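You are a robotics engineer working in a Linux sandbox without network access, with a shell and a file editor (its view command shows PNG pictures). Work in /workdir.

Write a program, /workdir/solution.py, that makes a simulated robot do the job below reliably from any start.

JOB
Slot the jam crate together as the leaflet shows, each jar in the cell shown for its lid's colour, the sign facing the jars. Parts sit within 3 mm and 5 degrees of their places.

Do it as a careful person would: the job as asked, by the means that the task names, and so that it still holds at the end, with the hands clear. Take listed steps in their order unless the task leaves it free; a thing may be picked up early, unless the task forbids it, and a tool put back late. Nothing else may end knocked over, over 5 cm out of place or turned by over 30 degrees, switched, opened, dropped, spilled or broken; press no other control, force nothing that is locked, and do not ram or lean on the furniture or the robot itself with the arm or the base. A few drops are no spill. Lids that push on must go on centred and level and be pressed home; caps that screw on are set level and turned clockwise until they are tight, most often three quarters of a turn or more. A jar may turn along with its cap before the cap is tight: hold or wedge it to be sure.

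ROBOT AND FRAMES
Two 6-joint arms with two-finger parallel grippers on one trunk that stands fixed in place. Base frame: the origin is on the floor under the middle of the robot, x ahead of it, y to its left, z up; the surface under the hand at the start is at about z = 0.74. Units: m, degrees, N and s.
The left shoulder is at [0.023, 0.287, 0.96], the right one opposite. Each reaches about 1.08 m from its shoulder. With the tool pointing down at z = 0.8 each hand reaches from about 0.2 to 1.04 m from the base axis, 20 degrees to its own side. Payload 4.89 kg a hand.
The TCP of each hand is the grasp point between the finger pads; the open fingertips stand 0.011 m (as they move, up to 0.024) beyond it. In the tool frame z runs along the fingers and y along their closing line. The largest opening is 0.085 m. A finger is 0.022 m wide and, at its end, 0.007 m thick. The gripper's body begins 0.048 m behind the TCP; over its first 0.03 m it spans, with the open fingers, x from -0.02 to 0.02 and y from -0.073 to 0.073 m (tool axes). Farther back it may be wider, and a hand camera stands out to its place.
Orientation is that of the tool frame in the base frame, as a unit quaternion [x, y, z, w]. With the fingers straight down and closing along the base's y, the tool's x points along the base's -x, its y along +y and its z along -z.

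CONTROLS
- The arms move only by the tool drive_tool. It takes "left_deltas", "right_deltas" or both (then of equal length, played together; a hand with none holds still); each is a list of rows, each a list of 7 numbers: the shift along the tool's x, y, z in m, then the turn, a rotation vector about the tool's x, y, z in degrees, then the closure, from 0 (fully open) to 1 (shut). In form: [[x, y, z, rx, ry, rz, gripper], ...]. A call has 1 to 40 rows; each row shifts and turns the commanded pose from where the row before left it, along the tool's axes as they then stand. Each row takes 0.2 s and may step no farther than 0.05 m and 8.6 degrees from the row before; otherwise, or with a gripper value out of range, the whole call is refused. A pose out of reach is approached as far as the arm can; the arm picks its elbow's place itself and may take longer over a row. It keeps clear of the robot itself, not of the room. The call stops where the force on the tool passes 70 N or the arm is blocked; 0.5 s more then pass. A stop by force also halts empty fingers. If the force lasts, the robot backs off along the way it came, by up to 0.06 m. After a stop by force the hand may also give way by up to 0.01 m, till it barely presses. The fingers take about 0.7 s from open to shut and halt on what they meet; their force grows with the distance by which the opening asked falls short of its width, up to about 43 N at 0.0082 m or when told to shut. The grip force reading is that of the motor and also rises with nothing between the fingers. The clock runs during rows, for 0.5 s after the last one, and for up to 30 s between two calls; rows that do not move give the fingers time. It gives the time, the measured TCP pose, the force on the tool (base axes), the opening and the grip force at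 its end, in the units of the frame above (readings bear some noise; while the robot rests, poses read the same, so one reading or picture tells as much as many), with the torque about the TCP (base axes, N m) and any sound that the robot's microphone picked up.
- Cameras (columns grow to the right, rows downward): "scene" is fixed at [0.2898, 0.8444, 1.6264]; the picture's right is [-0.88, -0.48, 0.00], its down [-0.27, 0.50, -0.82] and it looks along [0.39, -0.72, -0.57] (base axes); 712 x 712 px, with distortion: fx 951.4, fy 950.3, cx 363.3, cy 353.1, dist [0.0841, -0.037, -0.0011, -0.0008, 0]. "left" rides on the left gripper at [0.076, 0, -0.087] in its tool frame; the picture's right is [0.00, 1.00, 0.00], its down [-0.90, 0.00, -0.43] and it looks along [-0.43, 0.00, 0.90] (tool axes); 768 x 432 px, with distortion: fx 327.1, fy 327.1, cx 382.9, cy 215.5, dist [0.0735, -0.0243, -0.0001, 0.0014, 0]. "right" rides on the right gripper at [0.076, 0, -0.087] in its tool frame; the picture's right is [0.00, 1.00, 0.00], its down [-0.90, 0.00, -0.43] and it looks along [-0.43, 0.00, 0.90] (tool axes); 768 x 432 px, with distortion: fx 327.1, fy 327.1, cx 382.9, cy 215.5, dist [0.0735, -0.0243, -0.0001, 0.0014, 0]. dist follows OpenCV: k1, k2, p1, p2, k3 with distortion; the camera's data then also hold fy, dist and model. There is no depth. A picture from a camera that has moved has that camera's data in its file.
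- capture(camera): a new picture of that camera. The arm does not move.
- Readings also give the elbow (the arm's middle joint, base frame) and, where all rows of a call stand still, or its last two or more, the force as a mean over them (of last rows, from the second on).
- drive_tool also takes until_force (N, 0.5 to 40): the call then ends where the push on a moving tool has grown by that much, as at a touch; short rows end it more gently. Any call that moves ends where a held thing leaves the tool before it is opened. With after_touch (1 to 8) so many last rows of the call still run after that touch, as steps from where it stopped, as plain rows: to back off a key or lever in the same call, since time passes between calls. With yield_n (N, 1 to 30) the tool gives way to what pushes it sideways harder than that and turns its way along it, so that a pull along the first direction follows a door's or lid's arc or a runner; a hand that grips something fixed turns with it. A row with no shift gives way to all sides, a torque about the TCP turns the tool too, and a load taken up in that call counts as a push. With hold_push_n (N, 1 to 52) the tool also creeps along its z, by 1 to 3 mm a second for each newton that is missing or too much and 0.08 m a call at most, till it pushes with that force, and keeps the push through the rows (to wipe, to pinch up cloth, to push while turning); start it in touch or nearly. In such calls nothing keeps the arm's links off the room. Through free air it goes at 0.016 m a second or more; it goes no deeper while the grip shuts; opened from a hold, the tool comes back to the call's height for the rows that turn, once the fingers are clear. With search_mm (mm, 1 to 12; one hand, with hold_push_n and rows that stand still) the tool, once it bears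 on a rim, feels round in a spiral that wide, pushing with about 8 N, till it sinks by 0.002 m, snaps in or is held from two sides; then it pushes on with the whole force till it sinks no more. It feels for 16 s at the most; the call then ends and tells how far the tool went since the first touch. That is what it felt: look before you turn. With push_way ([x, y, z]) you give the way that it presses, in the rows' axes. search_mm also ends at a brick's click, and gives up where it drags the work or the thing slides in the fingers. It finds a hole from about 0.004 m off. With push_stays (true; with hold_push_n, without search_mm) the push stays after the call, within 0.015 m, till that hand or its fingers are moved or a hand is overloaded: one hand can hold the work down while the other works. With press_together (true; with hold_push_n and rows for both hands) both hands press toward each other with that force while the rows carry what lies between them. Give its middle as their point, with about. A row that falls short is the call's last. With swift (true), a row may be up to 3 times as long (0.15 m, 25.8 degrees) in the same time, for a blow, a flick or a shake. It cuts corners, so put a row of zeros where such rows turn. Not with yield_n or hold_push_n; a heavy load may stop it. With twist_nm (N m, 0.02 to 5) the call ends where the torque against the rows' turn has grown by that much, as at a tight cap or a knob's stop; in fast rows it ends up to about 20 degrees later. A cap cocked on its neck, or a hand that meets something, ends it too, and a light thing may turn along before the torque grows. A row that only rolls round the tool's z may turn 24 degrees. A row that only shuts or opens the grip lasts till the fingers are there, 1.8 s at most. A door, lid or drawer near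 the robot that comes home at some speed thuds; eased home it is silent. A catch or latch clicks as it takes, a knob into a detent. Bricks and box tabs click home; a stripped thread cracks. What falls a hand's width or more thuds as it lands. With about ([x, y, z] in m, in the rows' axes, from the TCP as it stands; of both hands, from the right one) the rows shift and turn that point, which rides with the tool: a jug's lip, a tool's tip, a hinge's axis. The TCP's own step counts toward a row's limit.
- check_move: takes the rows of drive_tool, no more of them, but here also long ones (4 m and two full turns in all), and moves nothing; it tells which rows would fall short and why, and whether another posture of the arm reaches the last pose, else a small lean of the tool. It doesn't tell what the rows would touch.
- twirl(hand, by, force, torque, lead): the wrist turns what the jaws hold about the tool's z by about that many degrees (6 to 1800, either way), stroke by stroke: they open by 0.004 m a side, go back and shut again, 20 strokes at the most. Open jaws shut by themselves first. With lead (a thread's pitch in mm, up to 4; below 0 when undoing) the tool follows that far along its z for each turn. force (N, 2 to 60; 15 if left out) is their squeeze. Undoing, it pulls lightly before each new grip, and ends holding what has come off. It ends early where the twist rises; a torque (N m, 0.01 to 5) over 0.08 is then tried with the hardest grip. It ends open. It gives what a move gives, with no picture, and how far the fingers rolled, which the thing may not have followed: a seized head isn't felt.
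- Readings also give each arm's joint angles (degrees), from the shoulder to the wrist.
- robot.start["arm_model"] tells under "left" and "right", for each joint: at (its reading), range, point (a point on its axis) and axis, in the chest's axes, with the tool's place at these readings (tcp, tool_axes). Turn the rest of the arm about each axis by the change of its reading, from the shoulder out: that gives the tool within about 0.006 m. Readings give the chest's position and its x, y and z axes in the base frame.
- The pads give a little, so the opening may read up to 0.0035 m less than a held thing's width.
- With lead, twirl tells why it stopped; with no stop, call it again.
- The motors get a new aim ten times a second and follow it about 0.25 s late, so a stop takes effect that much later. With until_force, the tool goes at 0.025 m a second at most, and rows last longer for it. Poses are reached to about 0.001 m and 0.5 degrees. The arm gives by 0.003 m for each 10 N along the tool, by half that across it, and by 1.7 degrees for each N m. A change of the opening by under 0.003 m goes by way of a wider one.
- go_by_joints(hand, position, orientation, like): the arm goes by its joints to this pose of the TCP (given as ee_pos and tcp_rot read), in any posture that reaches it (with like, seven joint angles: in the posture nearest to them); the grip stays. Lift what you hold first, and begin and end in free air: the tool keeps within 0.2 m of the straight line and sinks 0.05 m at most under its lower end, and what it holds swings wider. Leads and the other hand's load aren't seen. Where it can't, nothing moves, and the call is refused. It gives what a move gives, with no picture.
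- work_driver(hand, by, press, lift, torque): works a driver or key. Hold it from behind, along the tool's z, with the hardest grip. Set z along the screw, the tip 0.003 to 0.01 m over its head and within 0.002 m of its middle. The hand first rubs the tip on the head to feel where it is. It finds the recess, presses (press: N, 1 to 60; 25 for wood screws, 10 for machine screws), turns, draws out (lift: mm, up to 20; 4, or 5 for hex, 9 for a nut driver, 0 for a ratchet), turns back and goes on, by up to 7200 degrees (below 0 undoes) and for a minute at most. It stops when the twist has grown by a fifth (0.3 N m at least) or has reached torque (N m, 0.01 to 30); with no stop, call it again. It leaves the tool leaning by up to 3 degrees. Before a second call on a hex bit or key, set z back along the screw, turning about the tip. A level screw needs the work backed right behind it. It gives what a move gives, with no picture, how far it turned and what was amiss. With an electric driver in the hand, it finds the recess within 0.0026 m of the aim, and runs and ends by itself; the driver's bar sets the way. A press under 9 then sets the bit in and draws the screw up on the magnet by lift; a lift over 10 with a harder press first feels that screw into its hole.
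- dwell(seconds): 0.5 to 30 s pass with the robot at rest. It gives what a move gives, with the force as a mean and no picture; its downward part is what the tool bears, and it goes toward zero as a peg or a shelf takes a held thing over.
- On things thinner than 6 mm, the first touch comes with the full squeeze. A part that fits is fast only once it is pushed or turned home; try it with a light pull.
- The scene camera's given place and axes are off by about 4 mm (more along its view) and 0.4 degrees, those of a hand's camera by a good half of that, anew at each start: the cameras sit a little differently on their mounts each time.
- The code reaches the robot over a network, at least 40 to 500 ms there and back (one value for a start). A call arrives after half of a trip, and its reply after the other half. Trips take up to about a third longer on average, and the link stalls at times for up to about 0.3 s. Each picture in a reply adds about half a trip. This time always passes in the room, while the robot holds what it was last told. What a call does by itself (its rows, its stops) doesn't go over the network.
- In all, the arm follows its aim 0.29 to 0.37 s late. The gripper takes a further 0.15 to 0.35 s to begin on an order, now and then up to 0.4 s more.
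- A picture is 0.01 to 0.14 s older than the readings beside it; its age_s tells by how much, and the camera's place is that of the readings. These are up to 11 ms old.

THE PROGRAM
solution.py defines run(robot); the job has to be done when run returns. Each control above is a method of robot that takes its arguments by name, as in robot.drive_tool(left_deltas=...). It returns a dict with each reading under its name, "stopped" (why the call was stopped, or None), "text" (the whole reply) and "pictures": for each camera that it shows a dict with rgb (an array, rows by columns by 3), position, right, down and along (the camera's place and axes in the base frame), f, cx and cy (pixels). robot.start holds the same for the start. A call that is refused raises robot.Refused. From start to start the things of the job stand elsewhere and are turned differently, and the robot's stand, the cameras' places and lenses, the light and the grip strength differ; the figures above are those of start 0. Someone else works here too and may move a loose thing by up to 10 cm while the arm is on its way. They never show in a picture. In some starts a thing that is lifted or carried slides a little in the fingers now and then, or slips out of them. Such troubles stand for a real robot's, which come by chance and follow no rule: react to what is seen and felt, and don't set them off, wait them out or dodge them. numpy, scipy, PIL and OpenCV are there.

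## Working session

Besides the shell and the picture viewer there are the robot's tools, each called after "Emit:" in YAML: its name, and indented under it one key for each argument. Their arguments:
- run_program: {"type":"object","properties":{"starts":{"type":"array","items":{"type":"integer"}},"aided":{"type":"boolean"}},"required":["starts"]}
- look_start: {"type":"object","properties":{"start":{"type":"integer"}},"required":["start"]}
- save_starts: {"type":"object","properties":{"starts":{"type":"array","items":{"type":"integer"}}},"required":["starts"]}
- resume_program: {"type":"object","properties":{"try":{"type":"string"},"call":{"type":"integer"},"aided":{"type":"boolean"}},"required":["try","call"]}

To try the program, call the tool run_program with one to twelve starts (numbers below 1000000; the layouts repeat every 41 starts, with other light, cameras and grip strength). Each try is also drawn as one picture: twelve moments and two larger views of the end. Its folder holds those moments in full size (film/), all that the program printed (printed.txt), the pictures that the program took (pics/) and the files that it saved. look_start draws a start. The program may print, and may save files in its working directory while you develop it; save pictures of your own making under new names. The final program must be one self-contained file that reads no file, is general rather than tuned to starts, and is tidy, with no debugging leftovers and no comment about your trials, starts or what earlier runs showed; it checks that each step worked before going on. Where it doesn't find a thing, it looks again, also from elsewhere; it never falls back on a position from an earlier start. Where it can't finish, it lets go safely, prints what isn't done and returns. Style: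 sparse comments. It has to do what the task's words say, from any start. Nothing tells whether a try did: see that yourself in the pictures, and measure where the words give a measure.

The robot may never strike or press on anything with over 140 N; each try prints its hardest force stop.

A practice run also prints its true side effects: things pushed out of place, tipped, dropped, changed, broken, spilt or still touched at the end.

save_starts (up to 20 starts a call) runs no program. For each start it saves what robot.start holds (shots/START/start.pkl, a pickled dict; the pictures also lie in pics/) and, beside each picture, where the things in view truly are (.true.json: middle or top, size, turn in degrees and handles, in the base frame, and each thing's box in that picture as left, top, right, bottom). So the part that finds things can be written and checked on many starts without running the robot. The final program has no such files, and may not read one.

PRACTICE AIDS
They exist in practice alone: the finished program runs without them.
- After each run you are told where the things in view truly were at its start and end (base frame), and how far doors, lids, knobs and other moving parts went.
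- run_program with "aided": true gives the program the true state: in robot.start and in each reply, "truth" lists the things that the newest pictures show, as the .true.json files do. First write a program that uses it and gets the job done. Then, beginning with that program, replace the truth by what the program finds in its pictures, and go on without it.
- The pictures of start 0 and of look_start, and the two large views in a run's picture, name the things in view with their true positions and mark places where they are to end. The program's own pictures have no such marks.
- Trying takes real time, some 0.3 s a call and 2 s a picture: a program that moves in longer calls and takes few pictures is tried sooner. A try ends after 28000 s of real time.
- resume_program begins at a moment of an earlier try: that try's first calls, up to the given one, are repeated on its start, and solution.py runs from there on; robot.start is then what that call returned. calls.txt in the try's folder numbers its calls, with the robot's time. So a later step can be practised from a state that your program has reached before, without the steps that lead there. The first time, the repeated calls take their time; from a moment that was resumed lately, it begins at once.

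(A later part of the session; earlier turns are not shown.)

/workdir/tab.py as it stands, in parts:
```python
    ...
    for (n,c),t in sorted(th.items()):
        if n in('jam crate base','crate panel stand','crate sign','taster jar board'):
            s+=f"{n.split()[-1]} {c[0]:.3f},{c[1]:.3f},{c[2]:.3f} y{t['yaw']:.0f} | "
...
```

View /workdir/view/m1.png

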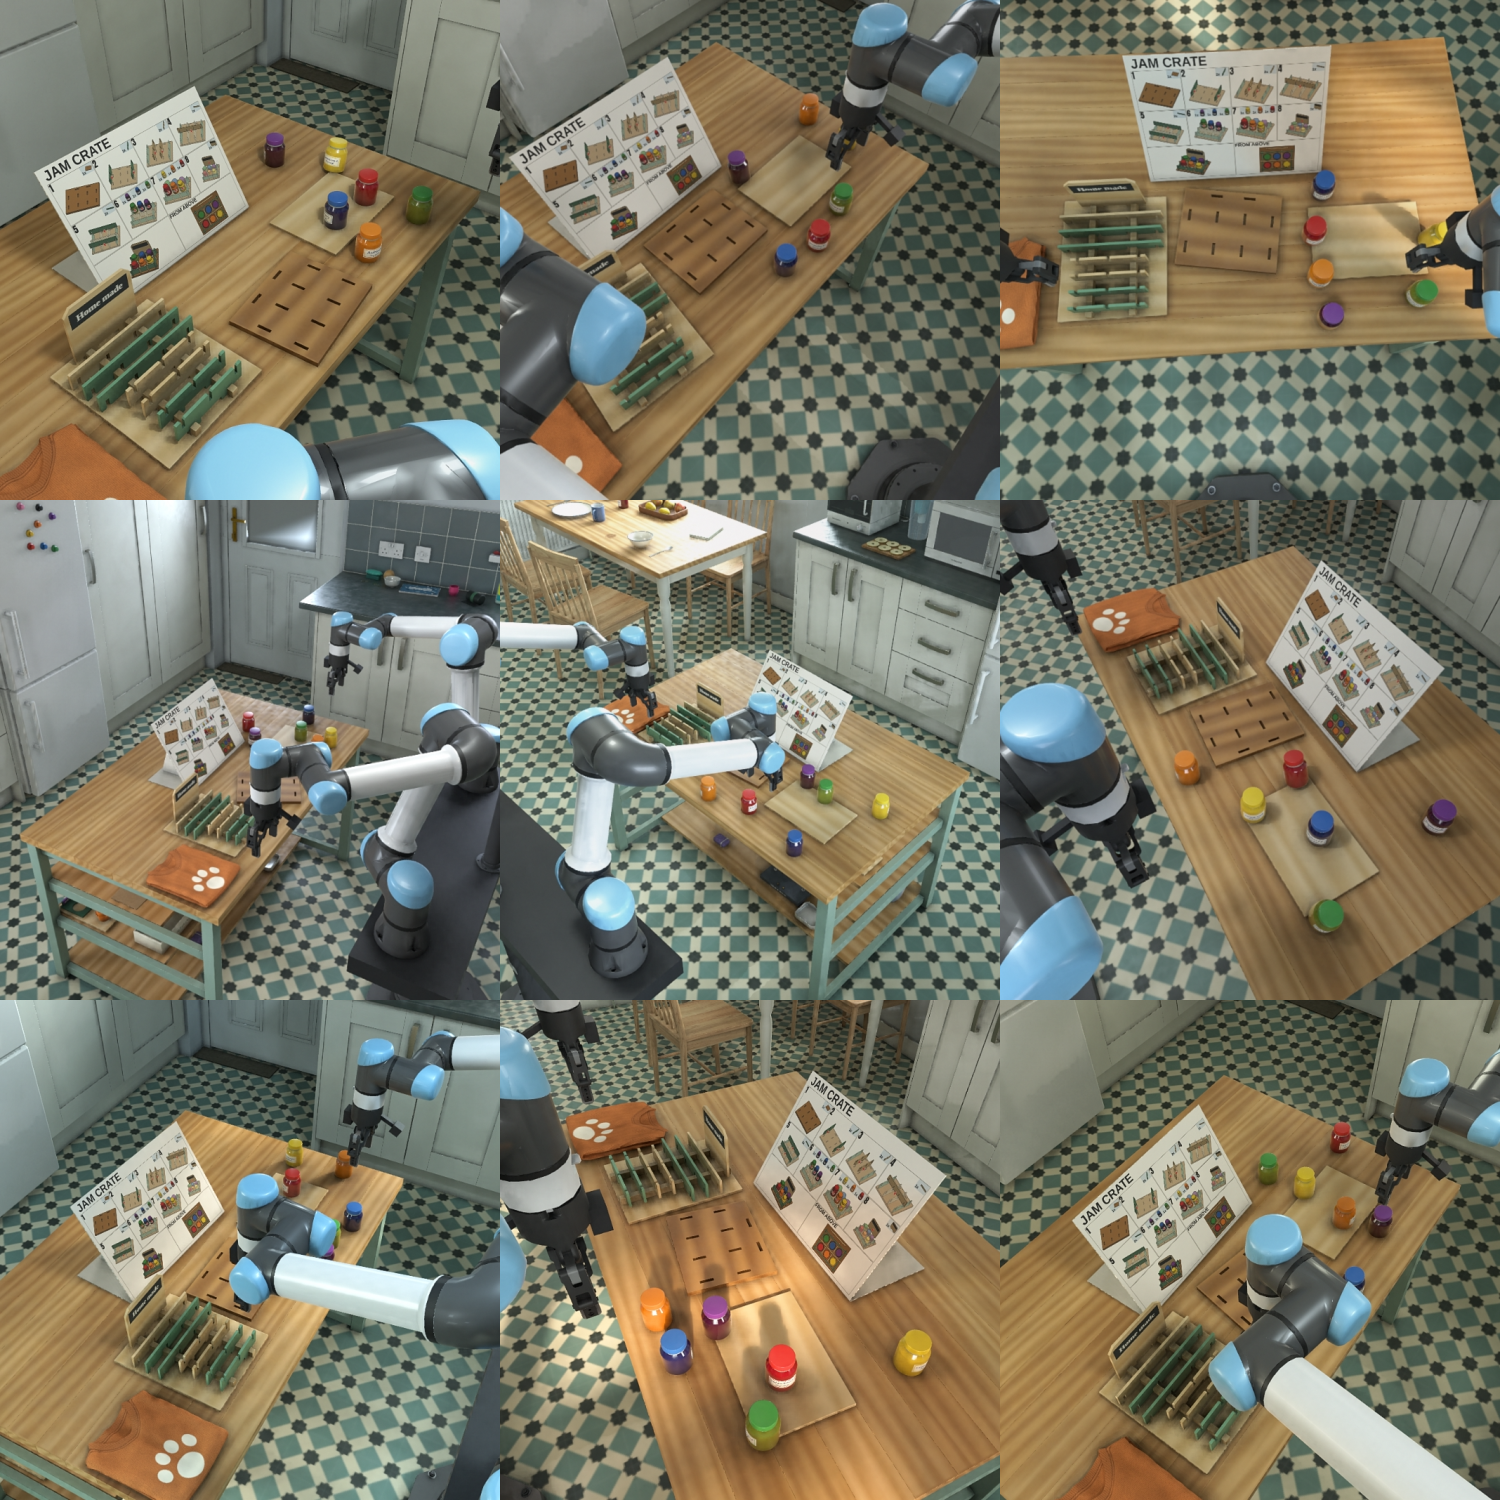

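```bash
cd /workdir; python3 -c "
import cv2, numpy as np
im=cv2.imread('shots/11/pics/000_scene.png')
cv2.imwrite('view/a.png',cv2.resize(im[50:470,60:500],None,fx=3.4,fy=3.4,interpolation=cv2.INTER_CUBIC))
ims=[np.hstack([cv2.imread(f'shots/{i}/pics/000_{c}.png') for c in ('right','left')]) for i in (3,7,14,22)]
cv2.imwrite('view/b.png',np.vstack(ims))
"
python3 - <<'E'
import pickle,numpy as np
for i in range(42):
    d=pickle.load(open(f'/workdir/shots/{i}/start.pkl','rb'))
    p=d['pictures']
    print(i,d['left_ee_pos'],d['right_ee_pos'],d['left_tcp_rot'],p['scene']['position'],p['scene']['f'],p['scene']['rgb'].shape,p['left']['f'],p['right']['f'],p['left']['rgb'].shape, np.round(p['left']['position']-d['left_ee_pos'],3),p['left']['along'])
E
```

```text
0 [0.5406, 0.1483, 1.0777] [0.5756, -0.3002, 0.9914] [0.0, 1.0, 0.0, 0.0] [0.2898 0.8444 1.6264] 951.4 (712, 712, 3) 327.1 327.1 (432, 768, 3) [-0.076  0.001  0.087] [ 4.307e-01 -2.000e-04 -9.025e-01]
1 [0.6248, 0.332, 1.0255] [0.5169, -0.2167, 1.0621] [0.0, 1.0, 0.0, 0.0] [ 0.4445 -0.4288  1.6535] 526.7 (712, 712, 3) 327.1 327.1 (432, 768, 3) [-0.076 -0.     0.087] [ 4.311e-01  4.000e-04 -9.023e-01]
2 [0.6252, 0.3784, 0.9948] [0.5333, -0.172, 1.0265] [0.0, 1.0, 0.0, 0.0] [ 0.073  -0.9982  2.1004] 951.4 (712, 712, 3) 327.1 327.1 (432, 768, 3) [-0.076  0.     0.087] [ 4.298e-01 -2.000e-04 -9.029e-01]
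3 [0.3835, 0.624, 1.024] [0.6253, -0.2357, 1.0495] [0.0, 1.0, 0.0, 0.0] [0.4641 0.6536 1.8384] 804.4 (712, 712, 3) 327.1 327.1 (432, 768, 3) [-0.075  0.     0.087] [ 4.313e-01  2.000e-04 -9.022e-01]
4 [0.6348, 0.2318, 0.9804] [0.5644, -0.1937, 1.0067] [0.001, 1.0, 0.0, 0.0] [0.1728 0.6512 1.8207] 951.4 (712, 712, 3) 327.1 327.1 (432, 768, 3) [-0.076 -0.     0.087] [ 4.306e-01 -4.000e-04 -9.026e-01]
5 [0.6369, 0.2116, 0.9806] [0.5747, -0.2696, 1.0225] [0.001, 1.0, 0.0, 0.0] [0.5057 0.5053 1.6549] 709.4 (712, 712, 3) 327.1 327.1 (432, 768, 3) [-0.076  0.     0.087] [ 4.316e-01  5.000e-04 -9.021e-01]
6 [0.5316, 0.1772, 1.0193] [0.6751, -0.3375, 1.0086] [0.0, 1.0, 0.0, 0.0] [0.2987 0.6024 1.8727] 951.4 (712, 712, 3) 327.1 327.1 (432, 768, 3) [-0.076  0.     0.087] [ 4.292e-01 -5.000e-04 -9.032e-01]
7 [0.6407, 0.2041, 0.9983] [0.5941, -0.2536, 1.0045] [0.0, 1.0, 0.0, 0.0] [0.2567 0.9793 1.6159] 951.4 (712, 712, 3) 327.1 327.1 (432, 768, 3) [-0.075  0.001  0.087] [ 4.304e-01  6.000e-04 -9.026e-01]
8 [0.7289, 0.3428, 0.987] [0.6895, -0.3188, 0.9907] [0.0, 1.0, 0.0, 0.0] [0.1161 1.091  2.0573] 951.4 (712, 712, 3) 327.1 327.1 (432, 768, 3) [-0.076  0.     0.087] [ 4.293e-01  4.000e-04 -9.031e-01]
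9 [0.3915, 0.6055, 1.0479] [0.5043, -0.2442, 1.056] [0.0, 1.0, 0.0, 0.0] [0.2801 0.7405 1.6671] 905.2 (712, 712, 3) 327.1 327.1 (432, 768, 3) [-0.076  0.     0.087] [ 0.4303  0.0011 -0.9027]
10 [0.6732, 0.3872, 1.083] [0.6527, -0.2525, 0.9804] [0.0, 1.0, 0.0, 0.0] [0.3468 0.3933 1.7099] 665.2 (712, 712, 3) 327.1 327.1 (432, 768, 3) [-0.076  0.     0.087] [ 4.289e-01 -5.000e-04 -9.033e-01]
11 [0.676, 0.315, 1.0367] [0.6709, -0.3971, 0.9998] [0.0, 1.0, 0.0, 0.0] [ 0.4646 -0.0526  1.8109] 672.9 (712, 712, 3) 327.1 327.1 (432, 768, 3) [-0.076  0.     0.087] [ 4.308e-01  1.000e-04 -9.024e-01]
12 [0.4102, 0.5733, 1.1058] [0.6354, -0.4244, 1.0391] [0.0, 1.0, 0.0, 0.0] [-0.21    1.7419  2.2529] 951.4 (712, 712, 3) 327.1 327.1 (432, 768, 3) [-0.075 -0.001  0.087] [ 4.309e-01 -2.000e-04 -9.024e-01]
13 [0.6264, 0.1792, 0.9915] [0.6469, -0.3667, 0.9945] [0.0, 1.0, 0.0, 0.0] [-0.4391 -1.3928  2.319 ] 951.4 (712, 712, 3) 327.1 327.1 (432, 768, 3) [-0.075  0.     0.087] [ 4.303e-01  2.000e-04 -9.027e-01]
14 [0.5989, 0.3546, 1.0408] [0.5316, -0.1774, 1.0423] [0.0, 1.0, 0.0, 0.0] [ 0.5655 -0.4793  1.6314] 631.7 (712, 712, 3) 327.1 327.1 (432, 768, 3) [-0.075  0.     0.087] [ 4.302e-01 -5.000e-04 -9.027e-01]
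15 [0.6499, 0.2124, 0.992] [0.6237, -0.3173, 1.0191] [0.001, 1.0, 0.0, 0.0] [0.2202 1.0433 2.0577] 951.4 (712, 712, 3) 327.1 327.1 (432, 768, 3) [-0.075 -0.     0.087] [ 4.302e-01  6.000e-04 -9.028e-01]
16 [0.6485, 0.3817, 1.0349] [0.5441, -0.134, 1.0492] [0.001, 1.0, 0.0, 0.0] [ 0.5727 -0.5699  1.5159] 679.6 (712, 712, 3) 327.1 327.1 (432, 768, 3) [-0.076 -0.     0.087] [ 0.4302 -0.0018 -0.9027]
17 [0.6495, 0.1717, 1.0237] [0.6408, -0.2791, 1.001] [0.0, 1.0, 0.0, 0.0] [0.3903 0.578  1.9545] 846.3 (712, 712, 3) 327.1 327.1 (432, 768, 3) [-0.076  0.     0.087] [ 4.304e-01 -7.000e-04 -9.026e-01]
18 [0.5722, 0.168, 0.9796] [0.564, -0.3107, 0.988] [0.0, 1.0, 0.0, 0.0] [ 0.5211 -0.626   1.6869] 632.1 (712, 712, 3) 327.1 327.1 (432, 768, 3) [-0.076 -0.     0.087] [ 0.4291 -0.0029 -0.9033]
19 [0.6214, 0.3655, 1.057] [0.5311, -0.1791, 1.085] [0.0, 1.0, 0.0, 0.0] [-0.0089 -0.8462  2.2139] 951.4 (712, 712, 3) 327.1 327.1 (432, 768, 3) [-0.076 -0.     0.087] [ 4.312e-01  6.000e-04 -9.023e-01]
20 [0.6882, 0.3036, 1.0317] [0.6535, -0.2742, 1.066] [0.0, 1.0, 0.0, 0.0] [0.1326 0.861  2.2217] 951.4 (712, 712, 3) 327.1 327.1 (432, 768, 3) [-0.076  0.     0.087] [ 4.302e-01 -6.000e-04 -9.027e-01]
21 [0.5621, 0.241, 1.0049] [0.6964, -0.2816, 1.0076] [0.0, 1.0, 0.0, 0.0] [0.63   0.7071 1.4291] 860.0 (712, 712, 3) 327.1 327.1 (432, 768, 3) [-0.075 -0.     0.087] [ 4.305e-01 -5.000e-04 -9.026e-01]
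22 [0.69, 0.2952, 1.0581] [0.6461, -0.2866, 1.0106] [0.0, 1.0, 0.0, 0.0] [-0.0084 -0.7995  2.1955] 951.4 (712, 712, 3) 327.1 327.1 (432, 768, 3) [-0.075  0.     0.087] [ 4.298e-01 -3.000e-04 -9.029e-01]
23 [0.5446, 0.3646, 1.0863] [0.6006, -0.1188, 1.0306] [0.0, 1.0, 0.0, 0.0] [0.3079 0.6935 1.9515] 951.4 (712, 712, 3) 327.1 327.1 (432, 768, 3) [-0.076 -0.001  0.087] [ 0.4283 -0.001  -0.9036]
24 [0.5799, 0.2158, 1.0287] [0.5392, -0.2477, 1.0367] [0.0, 1.0, 0.0, 0.0] [ 0.55   -0.5493  1.6789] 619.5 (712, 712, 3) 327.1 327.1 (432, 768, 3) [-0.075  0.     0.087] [ 4.296e-01  5.000e-04 -9.030e-01]
25 [0.6021, 0.2255, 0.9942] [0.5748, -0.2866, 1.0557] [0.0, 1.0, 0.0, 0.0] [-0.3476 -1.2226  2.2989] 951.4 (712, 712, 3) 327.1 327.1 (432, 768, 3) [-0.075 -0.001  0.087] [ 4.306e-01  2.000e-04 -9.025e-01]
26 [0.5332, 0.3184, 1.0001] [0.5607, -0.2327, 1.0739] [0.0, 1.0, 0.0, 0.0] [0.6301 0.807  1.3895] 739.1 (712, 712, 3) 327.1 327.1 (432, 768, 3) [-0.075 -0.     0.087] [ 4.303e-01 -5.000e-04 -9.026e-01]
27 [0.3943, 0.6119, 0.9793] [0.5338, -0.1714, 0.9856] [0.0, 1.0, 0.0, 0.0] [0.3272 0.5742 1.8136] 831.6 (712, 712, 3) 327.1 327.1 (432, 768, 3) [-0.076 -0.     0.087] [ 4.294e-01 -8.000e-04 -9.031e-01]
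28 [0.4212, 0.5987, 1.011] [0.5476, -0.2712, 0.9863] [0.0, 1.0, 0.0, 0.0] [0.1951 0.9633 1.8901] 951.4 (712, 712, 3) 327.1 327.1 (432, 768, 3) [-0.076  0.     0.087] [ 0.431  -0.0012 -0.9024]
29 [0.5533, 0.321, 1.0216] [0.6287, -0.2098, 1.0535] [0.0, 1.0, 0.0, 0.0] [0.538  0.7195 1.572 ] 718.3 (712, 712, 3) 327.1 327.1 (432, 768, 3) [-0.076  0.     0.087] [ 0.429  -0.0017 -0.9033]
30 [0.6, 0.3523, 1.0635] [0.6768, -0.2678, 1.0544] [0.0, 1.0, 0.0, 0.0] [0.3514 0.7981 1.4483] 833.6 (712, 712, 3) 327.1 327.1 (432, 768, 3) [-0.076  0.     0.087] [ 0.4303 -0.002  -0.9027]
31 [0.6444, 0.3253, 0.9787] [0.515, -0.2206, 1.084] [0.0, 1.0, 0.0, 0.0] [0.1336 0.8902 2.1774] 951.4 (712, 712, 3) 327.1 327.1 (432, 768, 3) [-0.075  0.001  0.087] [ 4.303e-01 -2.000e-04 -9.027e-01]
32 [0.5549, 0.2757, 1.0836] [0.5026, -0.248, 1.0784] [0.0, 1.0, 0.0, 0.0] [ 0.0919 -1.0407  2.1025] 951.4 (712, 712, 3) 327.1 327.1 (432, 768, 3) [-0.075  0.001  0.087] [ 0.431  -0.0011 -0.9023]
33 [0.6383, 0.2847, 1.0688] [0.5505, -0.2217, 1.0563] [0.0, 1.0, 0.0, 0.0] [0.5582 0.816  1.4415] 675.8 (712, 712, 3) 327.1 327.1 (432, 768, 3) [-0.076  0.     0.087] [ 0.4301 -0.     -0.9028]
34 [0.5454, 0.3249, 1.0383] [0.58, -0.2177, 0.9992] [0.0, 1.0, 0.0, 0.0] [0.5115 0.5124 1.7018] 739.0 (712, 712, 3) 327.1 327.1 (432, 768, 3) [-0.076 -0.     0.087] [ 0.429  -0.     -0.9033]
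35 [0.5242, 0.3108, 1.0559] [0.546, -0.1272, 1.0588] [0.0, 1.0, 0.0, 0.0] [ 0.6055 -0.5621  1.6545] 666.3 (712, 712, 3) 327.1 327.1 (432, 768, 3) [-0.076  0.     0.087] [ 4.302e-01  1.000e-04 -9.027e-01]
36 [0.574, 0.2419, 1.0261] [0.6318, -0.1906, 1.0811] [0.0, 1.0, 0.0, 0.0] [0.558  0.5331 1.641 ] 663.1 (712, 712, 3) 327.1 327.1 (432, 768, 3) [-0.076 -0.     0.087] [ 4.306e-01 -7.000e-04 -9.025e-01]
37 [0.6843, 0.2026, 0.9876] [0.6065, -0.3706, 1.0516] [0.0, 1.0, 0.0, 0.0] [ 0.3142 -0.8071  1.2837] 567.3 (712, 712, 3) 327.1 327.1 (432, 768, 3) [-0.076  0.001  0.087] [ 4.298e-01 -4.000e-04 -9.029e-01]
38 [0.6729, 0.3769, 1.009] [0.5334, -0.1725, 1.0123] [0.0, 1.0, 0.0, 0.0] [ 0.4169 -0.4892  1.7049] 605.9 (712, 712, 3) 327.1 327.1 (432, 768, 3) [-0.075  0.     0.087] [ 0.4303 -0.001  -0.9026]
39 [0.4094, 0.5717, 1.1231] [0.6167, -0.3128, 1.0639] [0.0, 1.0, 0.0, 0.0] [0.3376 0.6941 1.7259] 951.2 (712, 712, 3) 327.1 327.1 (432, 768, 3) [-0.076  0.     0.087] [ 0.4323  0.     -0.9017]
40 [0.6336, 0.3658, 1.005] [0.5311, -0.1797, 0.98] [0.0, 1.0, 0.0, 0.0] [ 0.4392 -0.6635  1.3503] 777.1 (712, 712, 3) 327.1 327.1 (432, 768, 3) [-0.076 -0.     0.087] [ 4.292e-01  1.000e-04 -9.032e-01]
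41 [0.5499, 0.1078, 1.0785] [0.5537, -0.3604, 1.0026] [0.0, 1.0, 0.0, 0.0] [ 0.1971 -0.8893  1.8432] 773.7 (712, 712, 3) 327.1 327.1 (432, 768, 3) [-0.075 -0.     0.087] [ 4.310e-01 -8.000e-04 -9.024e-01]
```

View /workdir/view/a.png

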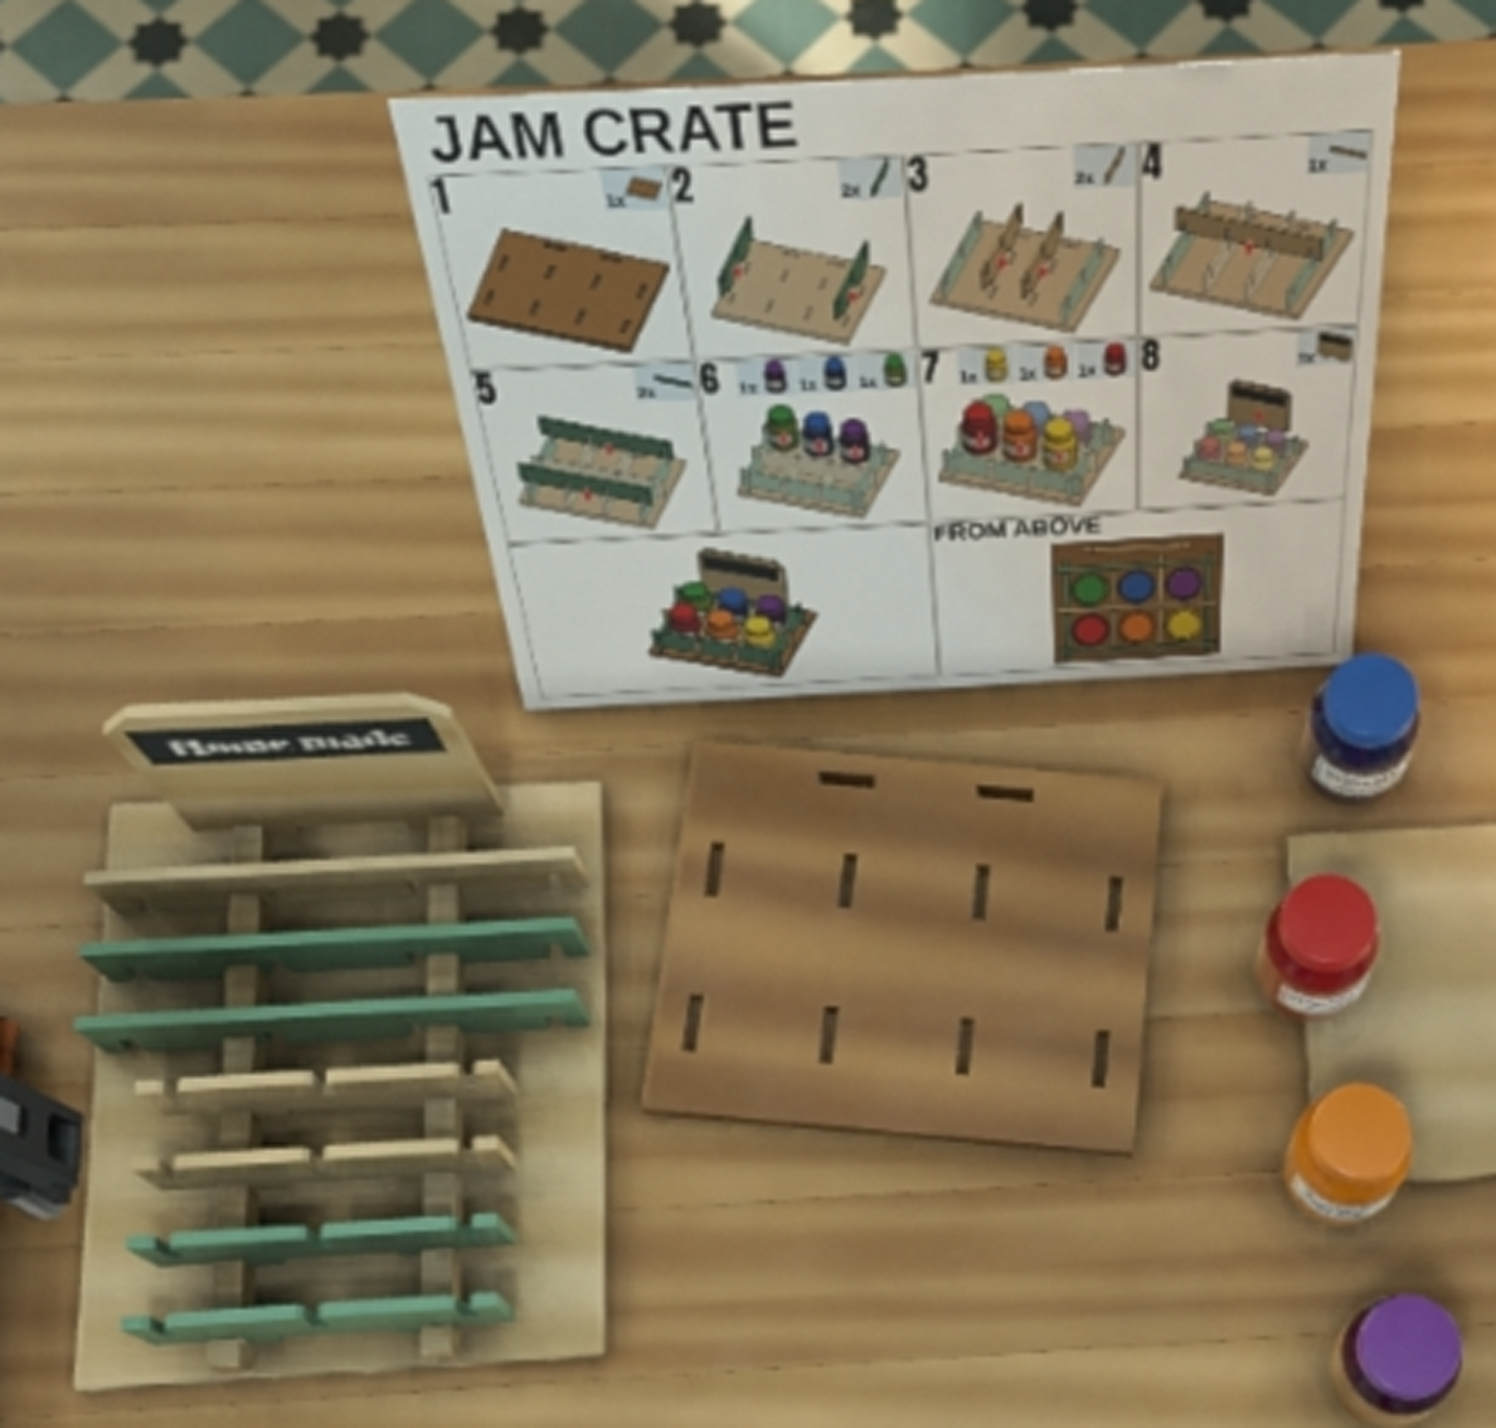

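View /workdir/view/b.png

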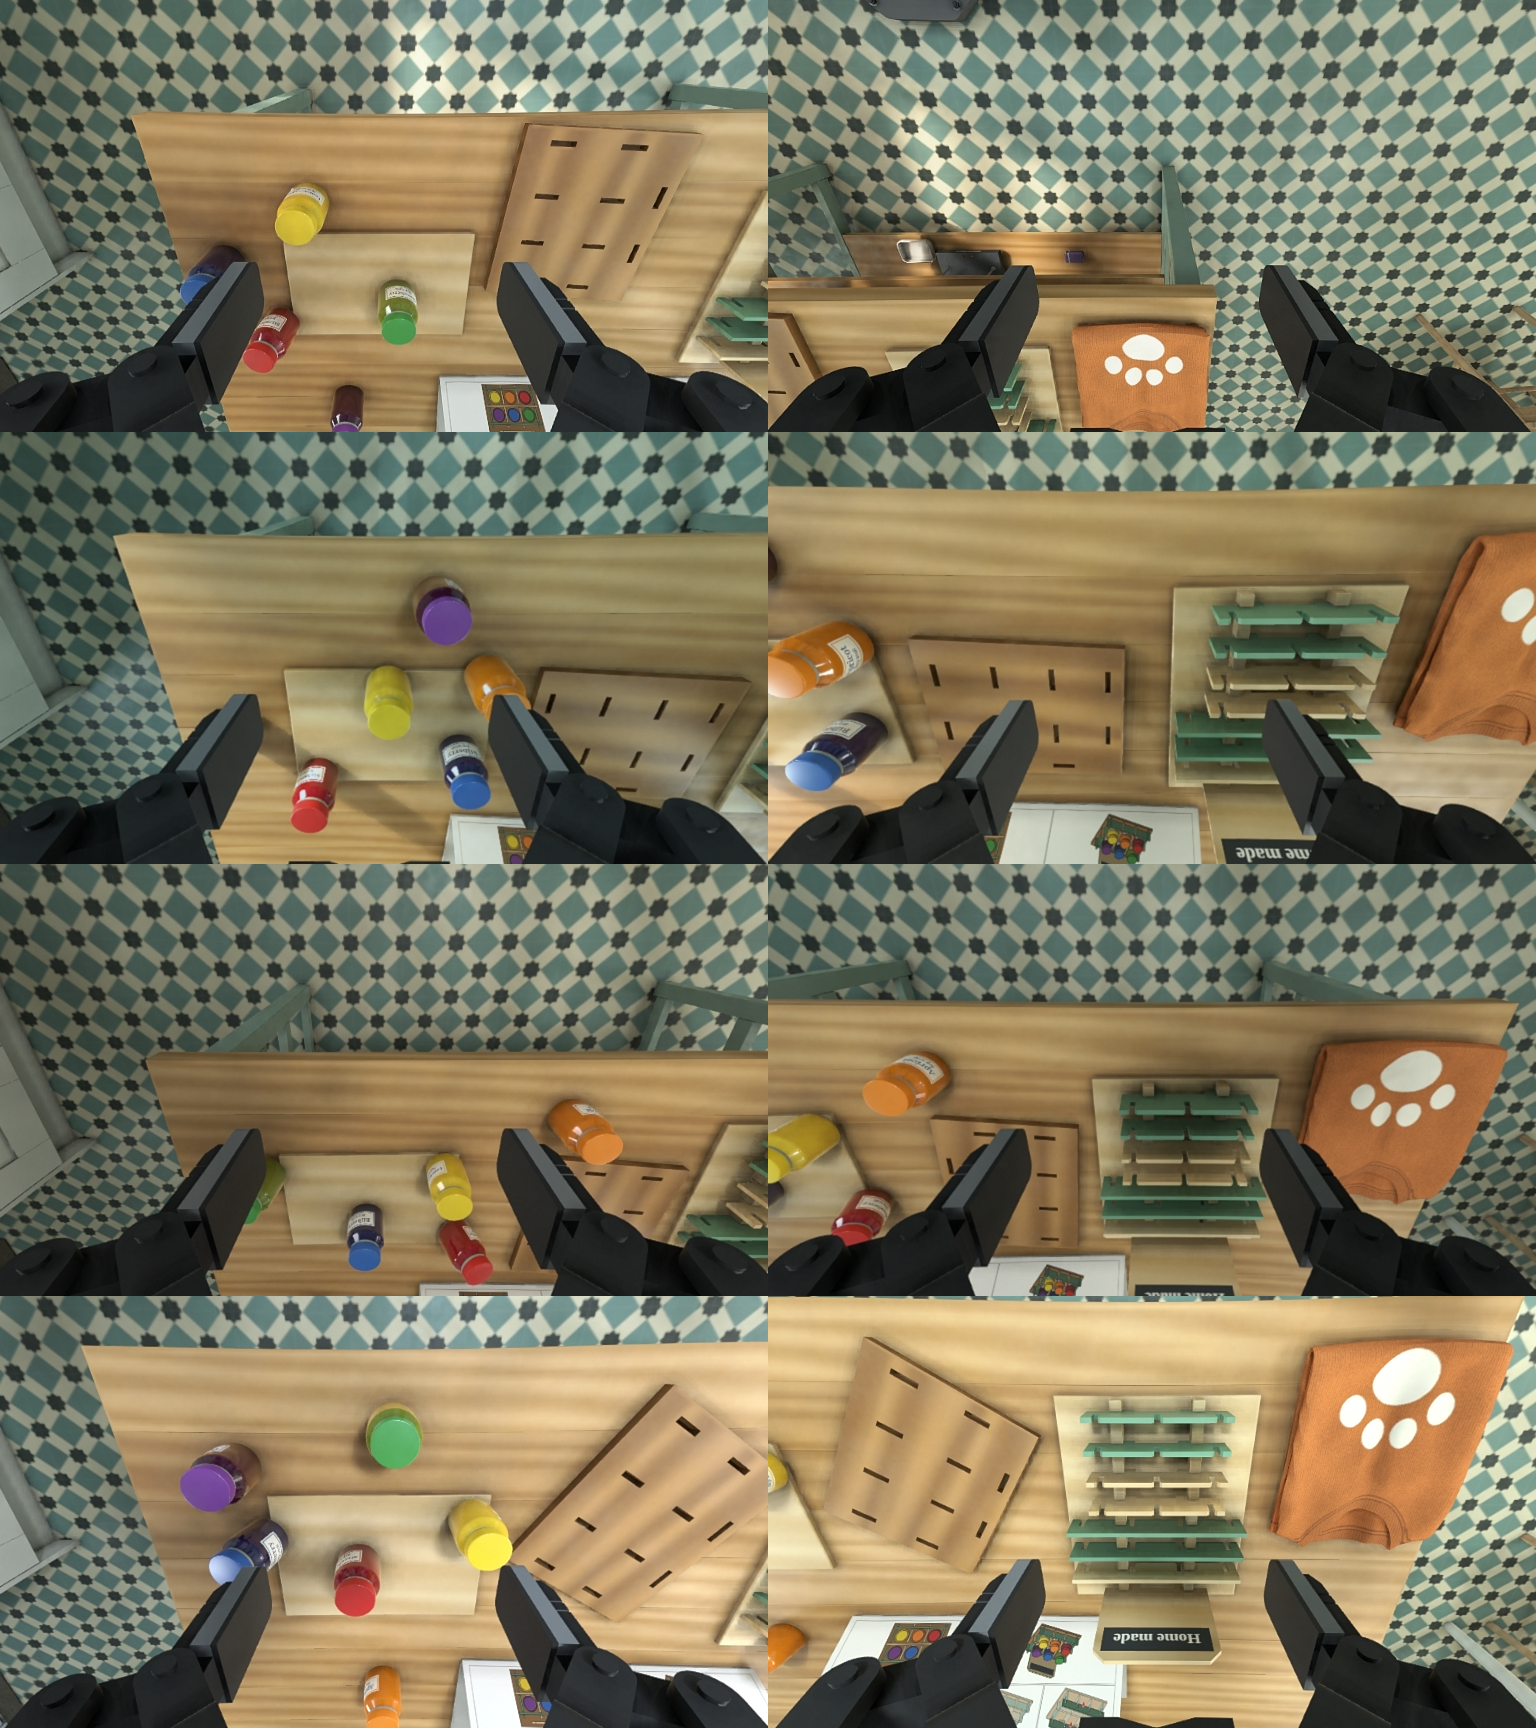

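```bash
cd /workdir; cat > geo.py <<'E'
import numpy as np, cv2, pickle, json
def K(p): return np.array([[p['f'],0,p['cx']],[0,p.get('fy',p['f']),p['cy']],[0,0,1.]])
def proj(p,X):
    X=np.asarray(X,float); R=np.array([p['right'],p['down'],p['along']])
    c=(X-np.array(p['position']))@R.T
    x=c[...,0]/c[...,2]; y=c[...,1]/c[...,2]
    k1,k2,p1,p2,k3=p['dist']; r2=x*x+y*y; d=1+k1*r2+k2*r2*r2+k3*r2**3
    xd=x*d+2*p1*x*y+p2*(r2+2*x*x); yd=y*d+p1*(r2+2*y*y)+2*p2*x*y
    return np.stack([p['f']*xd+p['cx'],p.get('fy',p['f'])*yd+p['cy']],-1)
def rays(p,uv):
    uv=np.asarray(uv,float).reshape(-1,1,2)
    n=cv2.undistortPoints(uv,K(p),np.array(p['dist'],float)).reshape(-1,2)
    R=np.array([p['right'],p['down'],p['along']])
    return np.c_[n,np.ones(len(n))]@R
def onz(p,uv,z):
    r=rays(p,uv); o=np.array(p['position']); return o+r*((z-o[2])/r[:,2])[:,None]
def rect(p,o,a,b,w,h,res):
    j,i=np.meshgrid(np.arange(int(w/res)),np.arange(int(h/res)))
    X=np.array(o)+j[...,None]*res*np.array(a)+i[...,None]*res*np.array(b)
    uv=proj(p,X).astype(np.float32)
    return cv2.remap(p['rgb'],uv[...,0],uv[...,1],cv2.INTER_CUBIC)
def start(i): return pickle.load(open(f'/workdir/shots/{i}/start.pkl','rb'))
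def truth(i):
    th={}
    for c in ('scene','left','right'):
        for t in json.load(open(f'/workdir/shots/{i}/pics/000_{c}.true.json'))['things']:
            th[(t['name'],tuple(t['centre']))]=t
    return list(th.values())
def save(n,rgb): cv2.imwrite('/workdir/view/'+n+'.png',rgb[...,::-1])
E
python3 - <<'E'
import sys; sys.path.insert(0,'/workdir')
from geo import *
p=start(11)['pictures']['scene']
c=np.array([[526,710],[1352,672],[1400,50],[388,100]])/3.4+[60,50]
print(onz(p,c[:2],0.742))
r=rays(p,c[2:]);o=p['position']
for z in (0.9,0.95,1.0,1.02): a=onz(p,c[2:],z); print(z,a,np.linalg.norm(a[0]-a[1]))
ims=[]
for i in range(41):
    p=start(i)['pictures']['scene']
    s=[t for t in truth(i) if t['name']=='crate sign'][0]['centre']
    x=round((s[0]-.126)/.05)*.05; y=round(s[1]/.05)*.05
    im=rect(p,[x+.3,y-.15,.89],[0,-1,0],[-.53,0,-.85],.4,.2,.0016)
    im=im.copy();cv2.putText(im,str(i),(2,14),0,.5,(255,0,0),1)
    ims.append(im)
ims.append(ims[-1]*0)
save('a',np.vstack([np.hstack(ims[j*6:j*6+6]) for j in range(7)]))
E
```

```text
[[ 0.9921915   0.17133297  0.742     ]
 [ 0.9867552  -0.2516878   0.742     ]]
0.9 [[ 1.23071154 -0.2779103   0.9       ]
 [ 1.23154799  0.20029704  0.9       ]] 0.47820807987542047
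0.95 [[ 1.18865909 -0.26554285  0.95      ]
 [ 1.18944962  0.18641533  0.95      ]] 0.4519588714071243
1.0 [[ 1.14660664 -0.25317539  1.        ]
 [ 1.14735126  0.17253362  1.        ]] 0.4257096629388281
1.02 [[ 1.12978566 -0.24822841  1.02      ]
 [ 1.13051191  0.16698093  1.02      ]] 0.41520997955150957
```

View /workdir/view/a.png

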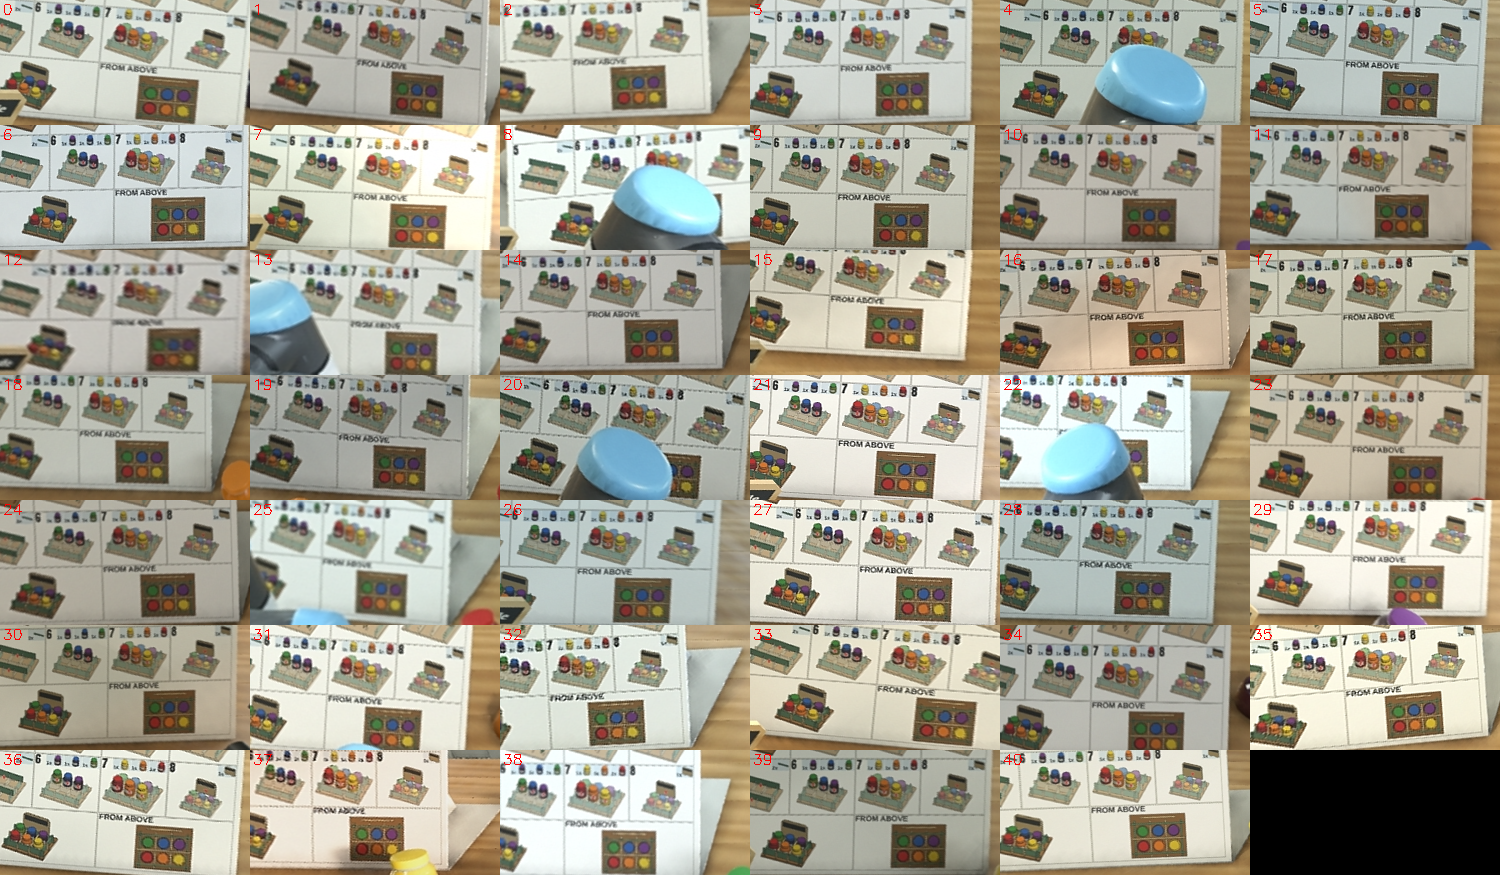

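```bash
cd /workdir; mkdir -p dev; cat > dev/lib0.py <<'E'
import numpy as np, cv2, pickle, time, os
from scipy.spatial.transform import Rotation as Rot
np.set_printoptions(precision=4, suppress=True, linewidth=160)
def down(a, lean=0.0):
    a=np.radians(a); x=np.array([np.cos(a),np.sin(a),0]); z=np.array([0,0,-1.])
    R=np.c_[x,np.cross(z,x),z]
    return R@Rot.from_euler('y',lean,degrees=True).as_matrix()
class Arm:
    def __init__(s,rob,side):
        s.rob=rob; s.side=side; s.r=rob.start; s.g=0.0; s.log=[]
    @property
    def p(s): return np.array(s.r[s.side+'_ee_pos'])
    @property
    def R(s): return Rot.from_quat(s.r[s.side+'_tcp_rot']).as_matrix()
    def rows(s,p,R,step=0.04,ang=8):
        p0,R0=s.p,s.R
        rv=Rot.from_matrix(R0.T@R).as_rotvec()
        n=int(max(1,np.ceil(np.linalg.norm(p-p0)/step),np.ceil(np.degrees(np.linalg.norm(rv))/ang)))
        out=[]
        for i in range(n):
            Ri=R0@Rot.from_rotvec(rv*i/n).as_matrix()
            out.append([*map(float,Ri.T@(p-p0)/n),*map(float,np.degrees(rv)/n),s.g])
        return out
    def drive(s,rows,**k):
        s.r=s.rob.drive_tool(**{s.side+'_deltas':rows},**k); return s.r
    def go(s,p,R=None,step=0.04,say=True,**k):
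        p=np.array(p,float); R=s.R if R is None else R
        rows=s.rows(p,R,step)
        for i in range(0,len(rows),40): s.drive(rows[i:i+40],**k)
        if say: s.say('go',p,R)
    def say(s,w,p=None,R=None):
        r=s.r
        print(s.side,w,'t',r['t'],s.p,'' if p is None else ('err',np.round((s.p-p)*1e3,1).tolist(),np.degrees(Rot.from_matrix(s.R@R.T).as_rotvec()).round(2).tolist()),'F',r[s.side+'_contact_force'],'M',r[s.side+'_moment'],'w',r[s.side+'_grip_width'],r[s.side+'_grip_force'],r['stopped'],list(r.get('pictures') or {}))
    def grip(s,g):
        s.g=g; s.drive([[0,0,0,0,0,0,g]]); s.say('grip')
    def cap(s,name,cam=None):
        r=s.rob.capture(camera=cam or s.side)
        pickle.dump(r,open(name+'.pkl','wb')); return r
E
cat > dev/e1.py <<'E'
def run(robot):
    print(os.getcwd(), os.listdir('.'), os.path.exists('/workdir/geo.py'))
    L=Arm(robot,'left'); R=Arm(robot,'right')
    R.go([0.5,-0.4,1.0],down(180))
    print(R.r['text'])
    b=np.array([0.815,0.052,0.752])
    L.go([0.7,0.15,1.0],down(180))
    for i,a in enumerate((180,100,260)):
        x=down(a)[:,0]
        L.go(b+0.03*x+[0,0,0.2],down(a))
        r=L.cap(f'b{i}h')
        if i==0: print(r['text'])
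        L.go(b+0.0*x+[0,0,0.1],down(a))
        L.go(b+0.0*x+[0,0,0.1],down(a))
        L.cap(f'b{i}l')
        L.go(b+0.03*x+[0,0,0.2],down(a))
    L.go([0.76,0.35,0.96],down(180)); L.cap('r0')
    L.go([0.76,0.35,0.96],down(90)); L.cap('r1')
    L.g=0.7
    L.go([0.674,0.35,0.85],down(90)); L.go([0.674,0.35,0.85],down(90)); L.cap('r2')
    L.go([0.674,0.35,0.79],down(90),step=0.02); L.go([0.674,0.35,0.79],down(90)); L.cap('r3')
    L.grip(1.0); L.cap('r4')
    L.go([0.674,0.35,0.83],down(90),step=0.01)
    L.go([0.674,0.35,0.95],down(90)); L.cap('r5')
    L.go([0.7,0.1,0.95],down(180))
    R.go([0.7,-0.3,0.95],down(270))
    R.go([0.7,-0.05,0.92],down(270,-55)); R.cap('side0'); R.cap('scene0','scene')
    print(R.r['text'])
    R.go([0.7,-0.3,0.95],down(270))
    L.go([0.815,0.151,0.85],down(177));L.go([0.815,0.151,0.85],down(177)); L.cap('h0')
    L.go([0.815,0.151,0.80],down(177));L.go([0.815,0.151,0.80],down(177)); L.cap('h1')
E
cat dev/lib0.py dev/e1.py > solution.py
```

```text
(no output)
```

Emit:
run_program:
  starts: [7]
  aided: true

```text
start 7: the program ran to its end; ended at 63 s after 47 calls; force stops 0; side effects: jam cross0 is still touched; picture: runs/004_start7/film.png
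truly, at the start (base frame, m): jam crate base middle [0.815, 0.052, 0.746], turned -93.0 degrees; crate end middle [0.674, 0.35, 0.773], turned -90.0 degrees; short divider middle [0.746, 0.35, 0.773], turned -90.0 degrees; short divider middle [0.782, 0.35, 0.773], turned -90.0 degrees; crate end middle [0.71, 0.35, 0.773], turned -90.0 degrees; crate side middle [0.818, 0.35, 0.768], turned -90.0 degrees; long divider middle [0.89, 0.35, 0.768], turned -90.0 degrees; crate side middle [0.854, 0.35, 0.768], turned -90.0 degrees; crate sign middle [0.926, 0.35, 0.817], turned -90.0 degrees; strawberry taster jar middle [0.876, -0.338, 0.786], turned -61.0 degrees; apricot taster jar middle [0.718, -0.126, 0.786], turned 166.0 degrees; lemon curd taster jar middle [0.733, -0.244, 0.786], turned 70.0 degrees; bilberry taster jar middle [0.835, -0.149, 0.786], turned -82.0 degrees; damson taster jar middle [0.627, -0.192, 0.778], turned -154.0 degrees; crate panel stand middle [0.8, 0.35, 0.753], turned -90.0 degrees; taster jar board middle [0.805, -0.24, 0.744], turned -90.0 degrees
truly, at the end (base frame, m): jam crate base middle [0.815, 0.052, 0.746], turned -93.0 degrees; crate end middle [0.816, 0.151, 0.777], turned -3.0 degrees; short divider middle [0.746, 0.35, 0.773], turned -90.0 degrees; short divider middle [0.782, 0.35, 0.773], turned -90.0 degrees; crate end middle [0.71, 0.35, 0.773], turned -90.0 degrees; crate side middle [0.818, 0.35, 0.768], turned -90.0 degrees; long divider middle [0.89, 0.35, 0.768], turned -90.0 degrees; crate side middle [0.854, 0.35, 0.768], turned -90.0 degrees; crate sign middle [0.926, 0.35, 0.817], turned -90.0 degrees; strawberry taster jar middle [0.876, -0.338, 0.786], turned -61.0 degrees; apricot taster jar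 middle [0.718, -0.126, 0.786], turned 166.0 degrees; lemon curd taster jar middle [0.733, -0.244, 0.786], turned 70.0 degrees; gooseberry taster jar middle [0.795, -0.44, 0.778], turned 61.0 degrees; bilberry taster jar middle [0.835, -0.149, 0.786], turned -82.0 degrees; damson taster jar middle [0.627, -0.192, 0.778], turned -154.0 degrees; crate panel stand middle [0.8, 0.35, 0.753], turned -90.0 degrees
, 0.0, -0.9], [0.16, -0.0, 0.0]) F [0.4, -0.2, 0.3] M [0.01, -0.02, -0.02] w 0.0257 0.0 None []
left grip t 41.6 [0.6734 0.35   0.7891]  F [0.2, -0.6, 0.3] M [0.0, 0.0, 0.0] w 0.0059 28.9 None []
left go t 43.8 [0.6725 0.351  0.8307] ('err', [-1.5, 1.0, 0.7], [-0.08, 0.24, 0.0]) F [-0.7, -1.5, -1.1] M [-0.02, -0.04, 0.01] w 0.0059 28.8 None []
left go t 45.2 [0.6735 0.3522 0.9504] ('err', [-0.5, 2.2, 0.4], [-0.16, 0.0, 0.0]) F [-0.3, -0.4, -0.9] M [-0.04, 0.01, -0.05] w 0.0059 28.9 None []
left go t 49.1 [0.7016 0.0984 0.9473] ('err', [1.6, -1.6, -2.7], [0.23, -0.34, 0.23]) F [0.2, 0.6, -0.2] M [-0.02, 0.03, 0.01] w 0.0059 29.1 None []
right go t 52.5 [ 0.7003 -0.3016  0.9494] ('err', [0.3, -1.6, -0.6], [-0.16, 0.32, 0.08]) F [1.2, 0.1, -0.4] M [-0.01, -0.01, -0.03] w 0.0852 0.0 None []
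right go t 54.7 [ 0.7013 -0.0489  0.9221] ('err', [1.3, 1.1, 2.1], [-0.38, 0.03, 0.11]) F [-0.4, -0.5, 0.5] M [-0.03, -0.03, -0.02] w 0.0852 0.0 None []
t: 54.7
left_ee_pos: [0.7014, 0.0983, 0.9474]
left_tcp_rot: [-0.002, 1.0, 0.002, 0.003]
left_contact_force: [-0.2, 0.0, -0.1]
left_moment: [-0.05, -0.03, -0.01]
left_grip_width: 0.0059
left_grip_force: 28.5
left_joint angles: [16.0, 33.2, 0.0, 75.6, 109.2, 90.3, 16.1]
left_elbow: [0.283, 0.3504, 1.3186]
right_ee_pos: [0.7013, -0.0489, 0.9221]
right_tcp_rot: [0.629, -0.628, -0.325, -0.324]
right_contact_force: [-0.4, -0.5, 0.5]
right_moment: [-0.03, -0.03, -0.02]
right_grip_width: 0.0852
right_grip_force: 0.0
right_joint angles: [3.5, 36.0, 0.0, 93.7, 134.5, 35.6, -84.1]
right_elbow: [0.3099, -0.3988, 1.3049]
right joints allow a turn about the tool's z of: [260.0, -90.0]
chest position: [-0.0002, 0.0001, 0.9601]
chest axes: [[1.0, 0.0001, 0.0001], [-0.0001, 1.0, 0.0], [-0.0001, 0.0, 1.0]]
right go t 57.7 [ 0.7001 -0.3001  0.9478] ('err', [0.1, -0.1, -2.2], [0.57, -0.08, -0.16]) F [-0.2, -0.4, 0.6] M [-0.03, 0.05, 0.01] w 0.0852 0.1 None []
left go t 59.3 [0.8111 0.1519 0.8514] ('err', [-3.9, 0.9, 1.4], [-0.22, 0.35, -0.21]) F [0.1, 0.6, 0.6] M [0.01, -0.01, -0.04] w 0.0059 28.7 None []
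left go t 60.3 [0.816  0.15   0.8499] ('err', [1.0, -1.0, -0.1], [0.23, -0.12, -0.21]) F [0.9, -0.4, 0.1] M [0.0, -0.01, 0.01] w 0.0059 28.5 None []
left go t 61.9 [0.8154 0.1499 0.8005] ('err', [0.4, -1.1, 0.5], [-0.35, -0.22, 0.25]) F [-0.2, -0.7, 0.1] M [-0.04, -0.04, 0.0] w 0.0059 29.0 None []
left go t 62.9 [0.816  0.1512 0.8003] ('err', [1.0, 0.2, 0.3], [0.11, -0.0, -0.21]) F [0.9, -0.5, 1.0] M [-0.01, 0.05, 0.01] w 0.0059 28.4 None []
```

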